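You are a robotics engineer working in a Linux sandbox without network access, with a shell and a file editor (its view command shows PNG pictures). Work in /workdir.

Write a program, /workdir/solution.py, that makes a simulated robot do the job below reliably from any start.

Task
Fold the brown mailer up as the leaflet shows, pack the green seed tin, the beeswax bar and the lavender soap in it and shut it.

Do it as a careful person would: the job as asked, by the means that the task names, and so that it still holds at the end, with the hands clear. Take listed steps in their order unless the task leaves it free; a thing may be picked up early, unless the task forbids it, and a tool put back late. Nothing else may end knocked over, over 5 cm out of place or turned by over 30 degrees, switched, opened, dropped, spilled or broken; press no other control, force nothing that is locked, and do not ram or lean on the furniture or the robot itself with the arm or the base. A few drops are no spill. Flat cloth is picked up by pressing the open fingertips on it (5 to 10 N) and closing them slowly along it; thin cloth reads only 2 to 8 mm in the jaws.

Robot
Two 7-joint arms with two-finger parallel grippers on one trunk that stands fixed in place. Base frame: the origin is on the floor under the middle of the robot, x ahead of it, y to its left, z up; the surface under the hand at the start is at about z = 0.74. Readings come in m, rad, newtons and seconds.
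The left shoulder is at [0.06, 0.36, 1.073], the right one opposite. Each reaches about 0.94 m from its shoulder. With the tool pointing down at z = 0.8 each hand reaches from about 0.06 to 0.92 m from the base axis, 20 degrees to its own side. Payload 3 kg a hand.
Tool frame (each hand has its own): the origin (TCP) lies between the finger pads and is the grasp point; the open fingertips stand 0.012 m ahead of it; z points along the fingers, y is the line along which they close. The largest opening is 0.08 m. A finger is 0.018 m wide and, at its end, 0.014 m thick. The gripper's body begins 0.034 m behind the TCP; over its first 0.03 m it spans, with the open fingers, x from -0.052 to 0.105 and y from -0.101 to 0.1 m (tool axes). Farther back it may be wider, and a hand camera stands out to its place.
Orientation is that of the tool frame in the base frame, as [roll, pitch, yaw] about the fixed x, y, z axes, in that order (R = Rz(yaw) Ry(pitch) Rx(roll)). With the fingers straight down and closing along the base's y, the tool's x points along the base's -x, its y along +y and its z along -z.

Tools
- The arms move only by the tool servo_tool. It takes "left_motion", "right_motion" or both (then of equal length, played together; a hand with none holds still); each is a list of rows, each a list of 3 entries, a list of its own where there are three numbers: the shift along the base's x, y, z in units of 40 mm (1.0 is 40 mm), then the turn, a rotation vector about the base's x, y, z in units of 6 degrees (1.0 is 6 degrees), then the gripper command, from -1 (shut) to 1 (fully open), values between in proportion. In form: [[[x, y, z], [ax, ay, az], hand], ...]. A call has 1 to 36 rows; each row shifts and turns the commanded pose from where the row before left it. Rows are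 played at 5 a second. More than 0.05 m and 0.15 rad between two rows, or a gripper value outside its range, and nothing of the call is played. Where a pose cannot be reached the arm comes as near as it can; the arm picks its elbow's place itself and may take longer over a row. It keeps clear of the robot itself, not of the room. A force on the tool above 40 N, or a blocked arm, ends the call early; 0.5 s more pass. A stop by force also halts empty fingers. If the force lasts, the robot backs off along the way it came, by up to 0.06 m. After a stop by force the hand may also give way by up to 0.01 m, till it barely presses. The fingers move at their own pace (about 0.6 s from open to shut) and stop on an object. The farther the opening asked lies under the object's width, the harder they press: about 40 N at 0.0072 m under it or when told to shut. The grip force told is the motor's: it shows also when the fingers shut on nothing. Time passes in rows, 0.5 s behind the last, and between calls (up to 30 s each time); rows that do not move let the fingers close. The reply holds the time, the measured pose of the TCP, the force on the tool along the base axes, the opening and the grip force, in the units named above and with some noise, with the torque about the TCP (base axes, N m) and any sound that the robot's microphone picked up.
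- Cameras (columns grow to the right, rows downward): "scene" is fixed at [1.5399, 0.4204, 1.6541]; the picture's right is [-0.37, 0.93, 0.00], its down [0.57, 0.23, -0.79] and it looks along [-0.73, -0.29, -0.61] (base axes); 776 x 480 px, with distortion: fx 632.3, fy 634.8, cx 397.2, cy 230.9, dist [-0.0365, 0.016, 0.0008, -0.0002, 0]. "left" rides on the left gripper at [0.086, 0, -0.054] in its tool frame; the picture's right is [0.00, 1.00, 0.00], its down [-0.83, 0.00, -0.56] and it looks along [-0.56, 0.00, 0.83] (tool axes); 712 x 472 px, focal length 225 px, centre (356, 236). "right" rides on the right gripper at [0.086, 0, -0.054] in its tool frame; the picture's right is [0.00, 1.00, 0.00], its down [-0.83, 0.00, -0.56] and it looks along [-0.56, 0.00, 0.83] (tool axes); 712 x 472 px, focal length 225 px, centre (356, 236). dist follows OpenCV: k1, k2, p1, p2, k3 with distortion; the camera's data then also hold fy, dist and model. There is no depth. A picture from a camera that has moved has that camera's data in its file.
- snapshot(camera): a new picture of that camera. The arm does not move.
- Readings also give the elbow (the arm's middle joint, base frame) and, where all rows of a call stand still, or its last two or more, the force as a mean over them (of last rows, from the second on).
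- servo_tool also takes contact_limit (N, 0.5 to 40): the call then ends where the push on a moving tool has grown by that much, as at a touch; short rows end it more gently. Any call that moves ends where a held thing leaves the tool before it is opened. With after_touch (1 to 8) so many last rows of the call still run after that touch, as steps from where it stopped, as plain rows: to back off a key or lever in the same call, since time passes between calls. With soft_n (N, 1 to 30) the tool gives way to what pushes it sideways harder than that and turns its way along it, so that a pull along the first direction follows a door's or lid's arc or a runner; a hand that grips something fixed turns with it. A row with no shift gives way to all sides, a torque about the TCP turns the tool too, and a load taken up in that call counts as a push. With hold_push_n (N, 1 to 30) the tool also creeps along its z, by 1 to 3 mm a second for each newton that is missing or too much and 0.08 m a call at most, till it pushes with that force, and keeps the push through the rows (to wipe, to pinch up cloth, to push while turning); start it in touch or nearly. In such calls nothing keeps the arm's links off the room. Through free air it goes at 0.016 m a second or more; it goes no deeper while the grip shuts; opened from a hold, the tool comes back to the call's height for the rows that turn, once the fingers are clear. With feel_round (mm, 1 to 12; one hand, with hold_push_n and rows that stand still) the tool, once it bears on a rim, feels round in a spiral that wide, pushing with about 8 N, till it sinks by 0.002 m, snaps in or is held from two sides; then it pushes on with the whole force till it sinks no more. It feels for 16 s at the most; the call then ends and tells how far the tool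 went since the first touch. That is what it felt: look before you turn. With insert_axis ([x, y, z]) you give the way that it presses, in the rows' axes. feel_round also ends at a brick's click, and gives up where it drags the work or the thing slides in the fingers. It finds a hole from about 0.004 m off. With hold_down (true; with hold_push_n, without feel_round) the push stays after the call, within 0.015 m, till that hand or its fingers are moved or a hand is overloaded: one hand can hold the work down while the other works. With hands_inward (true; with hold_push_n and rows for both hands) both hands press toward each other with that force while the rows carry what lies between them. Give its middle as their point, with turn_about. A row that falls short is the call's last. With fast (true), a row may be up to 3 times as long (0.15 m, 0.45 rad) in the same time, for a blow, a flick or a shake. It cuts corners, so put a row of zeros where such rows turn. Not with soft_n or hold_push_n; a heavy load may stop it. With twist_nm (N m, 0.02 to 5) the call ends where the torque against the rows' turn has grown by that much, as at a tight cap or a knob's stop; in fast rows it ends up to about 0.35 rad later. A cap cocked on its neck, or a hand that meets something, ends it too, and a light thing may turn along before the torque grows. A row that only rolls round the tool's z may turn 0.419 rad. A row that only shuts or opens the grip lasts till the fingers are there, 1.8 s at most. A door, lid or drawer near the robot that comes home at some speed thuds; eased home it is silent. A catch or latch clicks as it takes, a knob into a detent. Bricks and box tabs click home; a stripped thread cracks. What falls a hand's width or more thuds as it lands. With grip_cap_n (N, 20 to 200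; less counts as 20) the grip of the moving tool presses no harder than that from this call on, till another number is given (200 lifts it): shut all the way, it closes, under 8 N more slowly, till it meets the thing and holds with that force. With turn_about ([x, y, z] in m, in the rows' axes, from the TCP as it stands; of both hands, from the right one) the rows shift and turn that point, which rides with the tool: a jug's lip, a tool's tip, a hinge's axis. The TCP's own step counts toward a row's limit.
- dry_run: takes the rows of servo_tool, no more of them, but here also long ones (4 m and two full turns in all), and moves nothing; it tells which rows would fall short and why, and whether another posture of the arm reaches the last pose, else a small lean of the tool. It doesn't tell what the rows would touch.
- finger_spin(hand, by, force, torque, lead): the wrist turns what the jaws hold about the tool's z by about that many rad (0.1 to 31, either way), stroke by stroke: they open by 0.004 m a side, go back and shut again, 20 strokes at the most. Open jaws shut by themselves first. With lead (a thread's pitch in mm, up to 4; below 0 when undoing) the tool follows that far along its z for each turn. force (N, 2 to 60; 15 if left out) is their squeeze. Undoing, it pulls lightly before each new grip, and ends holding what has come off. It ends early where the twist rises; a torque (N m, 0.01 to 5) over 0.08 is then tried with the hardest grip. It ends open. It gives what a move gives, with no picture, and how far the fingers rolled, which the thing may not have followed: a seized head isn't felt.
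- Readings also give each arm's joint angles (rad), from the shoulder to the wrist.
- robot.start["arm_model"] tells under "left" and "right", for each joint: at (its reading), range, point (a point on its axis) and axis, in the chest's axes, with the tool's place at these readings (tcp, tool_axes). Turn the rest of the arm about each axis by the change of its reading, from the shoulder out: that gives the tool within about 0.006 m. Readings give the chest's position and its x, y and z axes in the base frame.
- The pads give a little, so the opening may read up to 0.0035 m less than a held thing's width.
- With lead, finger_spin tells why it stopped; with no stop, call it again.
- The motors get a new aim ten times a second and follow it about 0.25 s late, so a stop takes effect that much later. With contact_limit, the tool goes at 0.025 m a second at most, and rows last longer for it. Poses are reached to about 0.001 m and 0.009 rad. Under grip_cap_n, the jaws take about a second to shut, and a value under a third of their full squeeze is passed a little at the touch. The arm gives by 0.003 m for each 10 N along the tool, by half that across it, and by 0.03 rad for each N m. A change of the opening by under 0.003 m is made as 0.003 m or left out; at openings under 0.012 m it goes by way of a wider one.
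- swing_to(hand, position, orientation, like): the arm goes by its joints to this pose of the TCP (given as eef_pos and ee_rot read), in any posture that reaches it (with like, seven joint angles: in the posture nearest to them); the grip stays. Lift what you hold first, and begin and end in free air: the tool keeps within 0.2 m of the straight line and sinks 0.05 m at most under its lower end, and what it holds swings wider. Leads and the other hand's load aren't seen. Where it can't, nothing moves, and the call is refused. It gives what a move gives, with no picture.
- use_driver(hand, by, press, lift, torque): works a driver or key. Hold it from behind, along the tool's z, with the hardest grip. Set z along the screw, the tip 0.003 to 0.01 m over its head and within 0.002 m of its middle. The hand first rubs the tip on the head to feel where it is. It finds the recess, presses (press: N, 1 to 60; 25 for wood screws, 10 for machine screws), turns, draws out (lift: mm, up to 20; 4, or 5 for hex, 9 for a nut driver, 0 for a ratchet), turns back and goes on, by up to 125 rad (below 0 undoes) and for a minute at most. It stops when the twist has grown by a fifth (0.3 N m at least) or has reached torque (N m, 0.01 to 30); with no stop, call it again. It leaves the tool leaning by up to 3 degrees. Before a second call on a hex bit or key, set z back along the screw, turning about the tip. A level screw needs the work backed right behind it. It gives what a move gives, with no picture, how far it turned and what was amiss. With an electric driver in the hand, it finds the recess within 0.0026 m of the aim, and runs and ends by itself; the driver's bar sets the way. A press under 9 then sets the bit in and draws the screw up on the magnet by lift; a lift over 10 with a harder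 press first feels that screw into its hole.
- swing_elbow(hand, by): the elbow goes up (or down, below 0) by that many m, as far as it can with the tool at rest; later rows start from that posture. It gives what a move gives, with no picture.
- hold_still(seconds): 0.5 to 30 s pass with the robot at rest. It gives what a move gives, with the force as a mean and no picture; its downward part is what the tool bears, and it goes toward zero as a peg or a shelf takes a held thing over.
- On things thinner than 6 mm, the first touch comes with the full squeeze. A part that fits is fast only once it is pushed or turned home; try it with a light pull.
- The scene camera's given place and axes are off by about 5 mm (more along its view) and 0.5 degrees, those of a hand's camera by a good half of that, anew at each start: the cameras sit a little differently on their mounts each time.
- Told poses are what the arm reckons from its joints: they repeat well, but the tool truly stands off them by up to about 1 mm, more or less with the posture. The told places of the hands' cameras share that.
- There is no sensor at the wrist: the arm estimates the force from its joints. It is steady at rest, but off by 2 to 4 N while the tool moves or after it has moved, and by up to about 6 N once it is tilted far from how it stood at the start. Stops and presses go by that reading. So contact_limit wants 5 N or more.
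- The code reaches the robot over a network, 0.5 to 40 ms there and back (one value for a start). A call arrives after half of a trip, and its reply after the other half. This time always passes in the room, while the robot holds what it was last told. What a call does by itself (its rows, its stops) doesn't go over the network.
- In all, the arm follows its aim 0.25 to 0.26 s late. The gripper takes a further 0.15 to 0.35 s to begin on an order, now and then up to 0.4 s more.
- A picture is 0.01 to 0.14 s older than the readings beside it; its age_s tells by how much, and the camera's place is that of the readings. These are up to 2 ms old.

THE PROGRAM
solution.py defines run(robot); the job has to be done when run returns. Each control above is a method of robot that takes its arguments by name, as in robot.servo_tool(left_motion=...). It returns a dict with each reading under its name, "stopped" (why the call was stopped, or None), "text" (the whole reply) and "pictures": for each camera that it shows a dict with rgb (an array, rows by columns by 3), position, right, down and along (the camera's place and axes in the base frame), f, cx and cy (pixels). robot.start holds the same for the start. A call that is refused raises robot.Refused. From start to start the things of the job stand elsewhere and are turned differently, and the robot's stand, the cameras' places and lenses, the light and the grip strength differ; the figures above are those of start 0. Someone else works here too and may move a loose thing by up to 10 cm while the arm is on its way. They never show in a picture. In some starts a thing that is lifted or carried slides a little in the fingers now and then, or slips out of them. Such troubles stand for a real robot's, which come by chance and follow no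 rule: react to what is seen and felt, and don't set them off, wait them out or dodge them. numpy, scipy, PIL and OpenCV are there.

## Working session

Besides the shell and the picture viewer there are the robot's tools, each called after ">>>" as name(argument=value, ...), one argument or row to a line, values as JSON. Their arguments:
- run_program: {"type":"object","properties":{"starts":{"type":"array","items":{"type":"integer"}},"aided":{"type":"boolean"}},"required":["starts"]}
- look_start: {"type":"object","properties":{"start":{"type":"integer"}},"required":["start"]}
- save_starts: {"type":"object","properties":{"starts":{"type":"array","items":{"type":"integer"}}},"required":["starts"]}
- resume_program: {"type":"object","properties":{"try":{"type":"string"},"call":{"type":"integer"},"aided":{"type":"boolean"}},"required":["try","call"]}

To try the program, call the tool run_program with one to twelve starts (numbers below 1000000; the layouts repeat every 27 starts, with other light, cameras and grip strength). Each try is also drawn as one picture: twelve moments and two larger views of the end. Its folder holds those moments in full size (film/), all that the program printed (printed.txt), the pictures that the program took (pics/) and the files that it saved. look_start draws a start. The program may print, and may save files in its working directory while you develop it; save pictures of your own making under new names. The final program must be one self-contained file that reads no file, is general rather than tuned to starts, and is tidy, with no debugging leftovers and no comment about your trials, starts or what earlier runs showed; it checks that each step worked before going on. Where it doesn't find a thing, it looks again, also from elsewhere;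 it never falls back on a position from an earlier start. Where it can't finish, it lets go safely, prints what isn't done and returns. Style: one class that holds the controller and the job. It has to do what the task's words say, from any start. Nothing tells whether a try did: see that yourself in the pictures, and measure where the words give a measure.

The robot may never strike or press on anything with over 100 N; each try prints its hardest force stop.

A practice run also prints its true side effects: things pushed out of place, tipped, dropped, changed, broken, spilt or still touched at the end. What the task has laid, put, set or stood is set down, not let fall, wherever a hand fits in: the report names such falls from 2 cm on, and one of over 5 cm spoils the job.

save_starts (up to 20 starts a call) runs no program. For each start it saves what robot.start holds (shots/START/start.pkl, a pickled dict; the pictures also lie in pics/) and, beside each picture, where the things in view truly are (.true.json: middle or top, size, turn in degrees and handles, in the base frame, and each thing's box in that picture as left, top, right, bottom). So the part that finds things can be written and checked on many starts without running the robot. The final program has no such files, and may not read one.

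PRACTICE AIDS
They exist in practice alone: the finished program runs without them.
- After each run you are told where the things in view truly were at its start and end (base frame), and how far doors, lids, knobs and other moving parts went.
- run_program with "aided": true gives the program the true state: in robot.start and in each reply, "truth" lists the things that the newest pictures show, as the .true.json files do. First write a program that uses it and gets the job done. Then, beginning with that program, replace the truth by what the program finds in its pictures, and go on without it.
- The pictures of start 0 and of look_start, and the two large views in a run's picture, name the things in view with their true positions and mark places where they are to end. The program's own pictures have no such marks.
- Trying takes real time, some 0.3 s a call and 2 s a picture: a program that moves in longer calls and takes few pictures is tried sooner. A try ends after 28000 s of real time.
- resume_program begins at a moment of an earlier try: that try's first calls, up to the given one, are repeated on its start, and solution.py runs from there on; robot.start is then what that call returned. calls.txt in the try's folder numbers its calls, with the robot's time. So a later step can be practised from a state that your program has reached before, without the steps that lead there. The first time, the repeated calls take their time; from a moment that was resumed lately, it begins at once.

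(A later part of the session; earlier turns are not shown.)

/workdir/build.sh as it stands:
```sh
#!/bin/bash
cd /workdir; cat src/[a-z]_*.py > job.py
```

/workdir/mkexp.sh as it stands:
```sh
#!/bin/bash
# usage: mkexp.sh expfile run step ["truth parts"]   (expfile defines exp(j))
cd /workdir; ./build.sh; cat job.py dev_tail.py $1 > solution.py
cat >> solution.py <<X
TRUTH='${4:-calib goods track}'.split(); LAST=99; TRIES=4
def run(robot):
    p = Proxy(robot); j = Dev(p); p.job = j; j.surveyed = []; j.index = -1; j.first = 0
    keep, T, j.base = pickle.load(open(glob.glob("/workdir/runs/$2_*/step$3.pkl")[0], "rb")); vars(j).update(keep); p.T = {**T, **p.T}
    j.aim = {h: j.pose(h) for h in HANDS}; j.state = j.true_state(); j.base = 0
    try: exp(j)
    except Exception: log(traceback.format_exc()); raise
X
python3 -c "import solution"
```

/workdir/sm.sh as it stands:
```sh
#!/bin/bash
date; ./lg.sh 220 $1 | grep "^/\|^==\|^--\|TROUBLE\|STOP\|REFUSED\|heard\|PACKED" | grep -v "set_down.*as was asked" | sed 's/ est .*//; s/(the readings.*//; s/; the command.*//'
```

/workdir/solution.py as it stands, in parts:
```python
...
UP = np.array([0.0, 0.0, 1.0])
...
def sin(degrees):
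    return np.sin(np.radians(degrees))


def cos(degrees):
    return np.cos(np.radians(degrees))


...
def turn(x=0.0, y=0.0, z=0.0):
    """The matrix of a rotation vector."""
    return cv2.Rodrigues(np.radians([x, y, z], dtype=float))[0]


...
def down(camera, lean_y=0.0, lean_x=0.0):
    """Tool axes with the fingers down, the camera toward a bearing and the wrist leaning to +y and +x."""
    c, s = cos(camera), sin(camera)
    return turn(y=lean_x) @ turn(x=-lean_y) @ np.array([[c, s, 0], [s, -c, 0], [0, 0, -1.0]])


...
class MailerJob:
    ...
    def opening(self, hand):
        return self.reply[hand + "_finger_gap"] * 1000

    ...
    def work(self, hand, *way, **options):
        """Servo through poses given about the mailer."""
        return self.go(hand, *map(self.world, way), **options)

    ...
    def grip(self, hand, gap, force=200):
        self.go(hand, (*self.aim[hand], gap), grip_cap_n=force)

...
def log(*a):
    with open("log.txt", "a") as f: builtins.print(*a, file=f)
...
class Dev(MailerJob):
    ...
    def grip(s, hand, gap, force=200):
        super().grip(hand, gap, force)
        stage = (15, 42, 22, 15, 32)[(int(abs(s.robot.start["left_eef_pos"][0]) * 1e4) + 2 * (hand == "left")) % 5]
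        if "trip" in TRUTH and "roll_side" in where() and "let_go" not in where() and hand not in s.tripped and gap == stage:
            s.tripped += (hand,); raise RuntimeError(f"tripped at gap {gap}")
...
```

>>> resume_program(
  try="087_start0",
  call=261,
  aided=true,
)

```text
start 0: the program crashed; ended at 369 s after 3 calls; force stops 1, the hardest at 46 N; side effects: swap box front is still touched; picture: runs/089_start0/film.png
truly, at the start (base frame, m): brown mailer middle [0.638, -0.013, 0.741], turned 174.0 degrees; green seed tin middle [0.896, -0.129, 0.748], turned -173.0 degrees; brown mailer inside top [0.637, -0.017, 0.743], turned 174.0 degrees; beeswax bar middle [0.81, -0.166, 0.748], turned -101.0 degrees; lavender soap middle [0.43, 0.097, 0.749], turned -162.0 degrees; mailer leaflet middle [0.482, -0.362, 0.873], turned 177.0 degrees; brown mailer right front ear middle [0.533, 0.077, 0.741], turned to -0.0 degrees (shut 90.0, open 0.0); brown mailer right wall top middle [0.483, 0.002, 0.741], turned to -0.0 degrees (shut 90.0, open 0.0); brown mailer right outer wall middle [0.516, -0.001, 0.741], turned to -0.0 degrees (shut 90.0, open 0.0); brown mailer right inner wall middle [0.452, 0.006, 0.741], turned to -0.0 degrees (shut 90.0, open 0.0); brown mailer front wall middle [0.645, 0.067, 0.741], turned to 0.0 degrees (shut 90.0, open 0.0); brown mailer right lid wing middle [0.519, -0.162, 0.741], turned to 0.0 degrees (shut 90.0, open 0.0); brown mailer tuck flap middle [0.615, -0.246, 0.741], turned to -0.0 degrees (shut 90.0, open 0.0); brown mailer lid middle [0.622, -0.171, 0.741], turned to -0.0 degrees (shut 90.0, open 0.0); brown mailer right back ear middle [0.518, -0.08, 0.741], turned to 0.0 degrees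 (shut 90.0, open 0.0); brown mailer back wall middle [0.63, -0.093, 0.741], turned to -0.0 degrees (shut 90.0, open 0.0)
truly, at the end (base frame, m): brown mailer middle [0.577, -0.016, 0.752], turned 1.0 degrees; green seed tin middle [0.293, -0.058, 0.748], turned -173.0 degrees; brown mailer inside top [0.577, -0.012, 0.754], turned 1.0 degrees; beeswax bar middle [0.336, -0.14, 0.748], turned -101.0 degrees; lavender soap middle [0.295, 0.11, 0.749], turned -162.0 degrees; brown mailer right front ear middle [0.687, -0.07, 0.789], turned to -1.4 degrees (shut 90.0, open 0.0); brown mailer front wall middle [0.575, -0.071, 0.781], turned to 84.5 degrees (shut 90.0, open 0.0); brown mailer right outer wall middle [0.699, -0.015, 0.763], turned to 0.7 degrees (shut 90.0, open 0.0); brown mailer right wall top middle [0.731, -0.015, 0.767], turned to -0.1 degrees (shut 90.0, open 0.0); brown mailer tuck flap middle [0.563, 0.163, 0.882], turned to 0.0 degrees (shut 90.0, open 0.0); brown mailer right inner wall middle [0.762, -0.014, 0.77], turned to 0.1 degrees (shut 90.0, open 0.0); brown mailer right back ear middle [0.686, 0.056, 0.782], turned to 0.0 degrees (shut 90.0, open 0.0); brown mailer back wall middle [0.574, 0.056, 0.773], turned to 45.4 degrees (shut 90.0, open 0.0); brown mailer left lid wing middle [0.466, 0.11, 0.82], turned to 0.3 degrees (shut 90.0, open 0.0); brown mailer left front ear middle [0.463, -0.072, 0.769], turned to -1.1 degrees (shut 90.0, open 0.0); brown mailer lid middle [0.569, 0.111, 0.829], turned to 0.3 degrees (shut 90.0, open 0.0)
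truly, parts that move: brown mailer right front ear turns from 90 (shut) to 0 (open) degrees: -0 at the start, -1.4 to -0 on the way, -1.4 at the end; brown mailer right wall top turns from 90 (shut) to 0 (open) degrees: -0 at the start, -0.1 to -0 on the way, -0.1 at the end; brown mailer right outer wall turns from 90 (shut) to 0 (open) degrees: -0 at the start, -0 to 0.7 on the way, 0.7 at the end; brown mailer right inner wall turns from 90 (shut) to 0 (open) degrees: -0 at the start, -0 to 0.1 on the way, 0.1 at the end; brown mailer front wall turns from 90 (shut) to 0 (open) degrees: 0 at the start, 0 to 88.6 on the way, 84.5 at the end; brown mailer right lid wing turns from 90 (shut) to 0 (open) degrees: 0 at the start, 0 to 0.1 on the way, 0.1 at the end; brown mailer tuck flap turns from 90 (shut) to 0 (open) degrees: -0 at the start, -0 to -0 on the way, 0 at the end; brown mailer lid turns from 90 (shut) to 0 (open) degrees: -0 at the start, -0 to 0.5 on the way, 0.3 at the end
Traceback (most recent call last):
  File "solution.py", line 2061, in run
    try: exp(j)
         ~~~^^^
  File "solution.py", line 2044, in exp
    for a in (8, 16, 25): j.go("right", twist(sense * a), sweep=2)
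                          ~~~~^^^^^^^^^^^^^^^^^^^^^^^^^^^^^^^^^^^^
  File "solution.py", line 435, in go
    return self.move(**{hand: way}, **options)
           ~~~~~~~~~^^^^^^^^^^^^^^^^^^^^^^^^^^
  File "solution.py", line 424, in move
    raise RuntimeError(stop)
RuntimeError: stopped in row 4 (right hand): the force on the tool passed its limit at 46 N (the readings are from after the stop); the commanded pose is now the measured one
```

```bash
cd /workdir; sed -E 's/tinX.*//; s/ \(the readings.*//; s/grip:452<grip:[0-9]+/grip/' runs/089_start0/log.txt | cut -c1-200 | head -50
```

```text
camera x after +25 [0.9 0.  0.4] [ 1.   0.1 -0. ]
sense 1
  1 366s grip r [ 59.8 -53.2  35.4] e[-0.   0.  -0.6] F[ 0.8 -0.4  1.6] g29.5 fw=88 bw=47 x=561 y=-12 yaw=4 
  2 368s  r [ 60.  -52.4  41.2] e[-2.9  0.8  4.9] F[-2.9 -1.2 13.1] g29.5 tilt=2 
  3 369s  r [ 68.3 -64.6  50.5] e[  2.5 -11.4  13.7] F[-0.8  0.3  3.8] g29.7 fw=84 x=577 y=-16 yaw=1 tilt=5 STOP stopped in row 4 (right hand): the force on the tool passed its limit at 46 N
Traceback (most recent call last):
  File "solution.py", line 2061, in run
    try: exp(j)
         ~~~^^^
  File "solution.py", line 2044, in exp
    for a in (8, 16, 25): j.go("right", twist(sense * a), sweep=2)
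                          ~~~~^^^^^^^^^^^^^^^^^^^^^^^^^^^^^^^^^^^^
  File "solution.py", line 435, in go
    return self.move(**{hand: way}, **options)
           ~~~~~~~~~^^^^^^^^^^^^^^^^^^^^^^^^^^
  File "solution.py", line 424, in move
    raise RuntimeError(stop)
RuntimeError: stopped in row 4 (right hand): the force on the tool passed its limit at 46 N
```

```bash
cd /workdir
cat > exp_cling.py <<'EOF'
def exp(j):
    j.gap = {"left": 0, "right": 36}
    j.aim["left"] = j.aim["left"][0] - 7.3 * UP, j.aim["left"][1]; j.pressing = "left"
    rng = np.random.default_rng(1); out = {}
    quiet = j.robot.r
    def pose(height, lean, jit=np.zeros(3)):
        a = 79.0; up = np.array([0, -cos(a), sin(a)])
        return np.array([60, -51.5, 1.5]) + up * (height - 1.5) / sin(a) + (jit[0], 0.8 * jit[1] - 1, jit[2]), turn(x=90 - a + 1.5 * jit[0]) @ down(0, 0, lean)
    for height, lean in ((35.5, 0), (28, 0), (31, 0), (42, 0), (35.5, 12), (30, 12), (36, 22), (31, 22), (38, 30)):
        gaps = []
        for k in range(9):
            j.work("right", (*pose(height, lean, rng.uniform(-1, 1, 3)), 20), step=6, sweep=4)
            j.grip("right", 0); gaps.append(round(j.opening("right"), 1))
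            j.grip("right", 20)
            if abs(j.robot.T["brown mailer front wall"]["now"] - 79) > 6: gaps.append("MOVED %.0f" % j.robot.T["brown mailer front wall"]["now"])
        log("####", height, lean, gaps)
EOF
./mkexp.sh exp_cling.py 087 04 ""; sed -i 's#glob.glob("/workdir/runs/087_\*/step04.pkl")\[0\]#"/workdir/runs/087_start0/step04.pkl"#' solution.py
```

```text
(no output)
```

>>> resume_program(
  try="087_start0",
  call=249,
  aided=true,
)

```text
start 0: the program ran to its end; ended at 567 s after 243 calls; force stops 1, the hardest at 43 N; side effects: swap box back is still touched; picture: runs/090_start0/film.png
truly, at the start (base frame, m): brown mailer middle [0.638, -0.013, 0.741], turned 174.0 degrees; green seed tin middle [0.896, -0.129, 0.748], turned -173.0 degrees; brown mailer inside top [0.637, -0.017, 0.743], turned 174.0 degrees; beeswax bar middle [0.81, -0.166, 0.748], turned -101.0 degrees; lavender soap middle [0.43, 0.097, 0.749], turned -162.0 degrees; mailer leaflet middle [0.482, -0.362, 0.873], turned 177.0 degrees; brown mailer right front ear middle [0.533, 0.077, 0.741], turned to -0.0 degrees (shut 90.0, open 0.0); brown mailer right wall top middle [0.483, 0.002, 0.741], turned to -0.0 degrees (shut 90.0, open 0.0); brown mailer right outer wall middle [0.516, -0.001, 0.741], turned to -0.0 degrees (shut 90.0, open 0.0); brown mailer right inner wall middle [0.452, 0.006, 0.741], turned to -0.0 degrees (shut 90.0, open 0.0); brown mailer front wall middle [0.645, 0.067, 0.741], turned to 0.0 degrees (shut 90.0, open 0.0); brown mailer right lid wing middle [0.519, -0.162, 0.741], turned to 0.0 degrees (shut 90.0, open 0.0); brown mailer tuck flap middle [0.615, -0.246, 0.741], turned to -0.0 degrees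 (shut 90.0, open 0.0); brown mailer lid middle [0.622, -0.171, 0.741], turned to -0.0 degrees (shut 90.0, open 0.0); brown mailer right back ear middle [0.518, -0.08, 0.741], turned to 0.0 degrees (shut 90.0, open 0.0); brown mailer back wall middle [0.63, -0.093, 0.741], turned to -0.0 degrees (shut 90.0, open 0.0)
truly, at the end (base frame, m): brown mailer middle [0.563, -0.026, 0.742], turned 4.0 degrees; green seed tin middle [0.293, -0.058, 0.748], turned -173.0 degrees; brown mailer inside top [0.563, -0.022, 0.743], turned 4.0 degrees; beeswax bar middle [0.336, -0.14, 0.748], turned -101.0 degrees; lavender soap middle [0.295, 0.11, 0.749], turned -162.0 degrees; brown mailer left back ear middle [0.445, 0.045, 0.742], turned to 0.2 degrees (shut 90.0, open 0.0); brown mailer right front ear middle [0.679, -0.076, 0.769], turned to -1.3 degrees (shut 90.0, open 0.0); brown mailer front wall middle [0.567, -0.083, 0.77], turned to 78.8 degrees (shut 90.0, open 0.0); brown mailer back wall middle [0.558, 0.054, 0.741], turned to 0.2 degrees (shut 90.0, open 0.0); brown mailer left lid wing middle [0.449, 0.126, 0.742], turned to 0.2 degrees (shut 90.0, open 0.0); brown mailer lid middle [0.552, 0.133, 0.742], turned to 0.1 degrees (shut 90.0, open 0.0); brown mailer right outer wall middle [0.685, -0.018, 0.742], turned to 0.2 degrees (shut 90.0, open 0.0); brown mailer left outer wall middle [0.441, -0.034, 0.742], turned to 0.7 degrees (shut 90.0, open 0.0); brown mailer right wall top middle [0.717, -0.016, 0.742], turned to -0.1 degrees (shut 90.0, open 0.0); brown mailer left wall top middle [0.408, -0.037, 0.742], turned to -0.0 degrees (shut 90.0, open 0.0); brown mailer right inner wall middle [0.749, -0.014, 0.742], turned to 0.0 degrees (shut 90.0,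 open 0.0)
truly, parts that move: brown mailer right front ear turns from 90 (shut) to 0 (open) degrees: -0 at the start, -1.6 to 0.4 on the way, -1.3 at the end; brown mailer right wall top turns from 90 (shut) to 0 (open) degrees: -0 at the start, -0.1 to -0 on the way, -0.1 at the end; brown mailer right outer wall turns from 90 (shut) to 0 (open) degrees: -0 at the start, -0 to 0.2 on the way, 0.2 at the end; brown mailer right inner wall turns from 90 (shut) to 0 (open) degrees: -0 at the start, -0 to 0.1 on the way, 0 at the end; brown mailer front wall turns from 90 (shut) to 0 (open) degrees: 0 at the start, 0 to 135.2 on the way, 78.8 at the end; brown mailer right lid wing turns from 90 (shut) to 0 (open) degrees: 0 at the start, 0 to 0.1 on the way, 0 at the end; brown mailer tuck flap turns from 90 (shut) to 0 (open) degrees: -0 at the start, -0 to -0 on the way, 0 at the end; brown mailer lid turns from 90 (shut) to 0 (open) degrees: -0 at the start, -0 to 0.2 on the way, 0.1 at the end
```

```bash
cd /workdir; grep "####\|STOP\|Error" runs/090_start0/log.txt | cut -c1-200 | head -30; sed -E 's/tinX.*//; s/ \(the readings.*//; s/grip:452<grip:[0-9]+/grip/' runs/090_start0/log.txt | cut -c1-160 | head -8
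```

```text
#### 35.5 0 [2.5, 'MOVED 68', 2.7, 2.8, 2.8, 2.5, 'MOVED 68', 2.7, 'MOVED 67', 2.7, 2.8, 2.8]
#### 28 0 [2.8, 2.8, 2.8, 2.8, 2.8, 2.8, 2.8, 2.8, 2.8]
#### 31 0 [2.8, 2.8, 2.8, 2.8, 2.8, 2.8, 2.4, 'MOVED 88', 2.7, 2.5, 'MOVED 90']
#### 42 0 [2.7, 2.4, 'MOVED 71', 2.4, 2.5, 2.5, 2.4, 2.5, 2.5, 2.5]
#### 35.5 12 [2.9, 2.9, 2.9, 2.9, 2.9, 2.9, 2.8, 2.9, 2.9]
#### 30 12 [2.9, 2.8, 2.8, 2.8, 2.8, 2.8, 2.9, 2.8, 2.9]
#### 36 22 [2.9, 2.9, 2.9, 2.9, 2.9, 2.8, 2.8, 2.9, 2.9]
#### 31 22 [2.9, 2.9, 2.9, 2.9, 2.9, 2.9, 2.9, 2.9, 2.9]
#### 38 30 [2.9, 2.9, 2.9, 2.9, 2.9, 2.9, 2.9, 2.9, 2.9]
  1 329s  r [ 60.  -58.6  35. ] e[-0.  -0.2  0.2] F[-0.5 -0.3 -0.4] g22.5 fw=79 x=561 y=-25 yaw=4 
  2 330s grip r [ 59.7 -58.6  35.2] e[-0.3 -0.2  0.4] F[-0.  -0.4  1.3] g2.5  
  3 331s grip r [ 59.6 -58.7  34.4] e[-0.4 -0.3 -0.4] F[-0.6 -0.6 -0.2] g20.4 fw=68 
  4 332s  r [ 59.9 -58.9  35.2] e[-1.   0.5 -0.2] F[-3.3 -0.1  0. ] g20.4  
  5 333s grip r [ 60.7 -59.1  35.6] e[-0.2  0.3  0.2] F[-2.6  1.2  0.4] g2.7 fw=77 
  6 334s grip r [ 60.7 -60.   35.9] e[-0.2 -0.6  0.5] F[-1.5  0.6  0.1] g19.6 fw=73 
  7 335s  r [ 60.5 -60.   36.2] e[-0.2 -0.7  0.6] F[-1.3  0.4 -0.1] g19.6  
  8 336s grip r [ 61.2 -59.2  36.1] e[0.6 0.1 0.5] F[-0.9  1.9  0. ] g2.8 fw=77 
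```

```bash
cd /workdir && ls && wc -l src/*.py && cat build.sh && cat mkdev.sh
```

```text
__pycache__
arm.py
bak
build.sh
card.py
dbg.py
dbg2.py
dev_tail.py
ed.py
exp_all.py
exp_cling.py
exp_close.py
exp_close2.py
exp_ears.py
exp_pack.py
exp_side2.py
exp_sides.py
exp_tuck.py
exp_walls.py
exp_wings.py
geo.py
job.py
last.sh
lg.sh
lib.py
lk.sh
lock_tail.py
mall.sh
mkdev.sh
mkexp.sh
mklock.sh
mock.py
off.py
ov.py
pics
q.py
rect.py
rp.py
runs
sh.py
shots
sm.sh
solution.py
src
start0
t.py
t0.py
t1.py
t2.py
t3.py
t4.py
t5.py
t6.py
t7.py
t8.py
tab.py
tab2.py
x1.py
x2.py
   152 src/a_head.py
   411 src/b_core.py
   232 src/c_see.py
   175 src/d_track.py
   213 src/e_goods.py
   639 src/f_fold.py
    70 src/g_main.py
  1892 total
#!/bin/bash
cd /workdir; cat src/[a-z]_*.py > job.py
#!/bin/bash
# usage: mkdev.sh "truth parts" resume last tries
cd /workdir; ./build.sh; cat job.py dev_tail.py > solution.py
echo "TRUTH='${1}'.split(); RESUME=${2:-None}; LAST=${3:-99}; TRIES=${4:-4}" >> solution.py; python3 -c "import solution"
```

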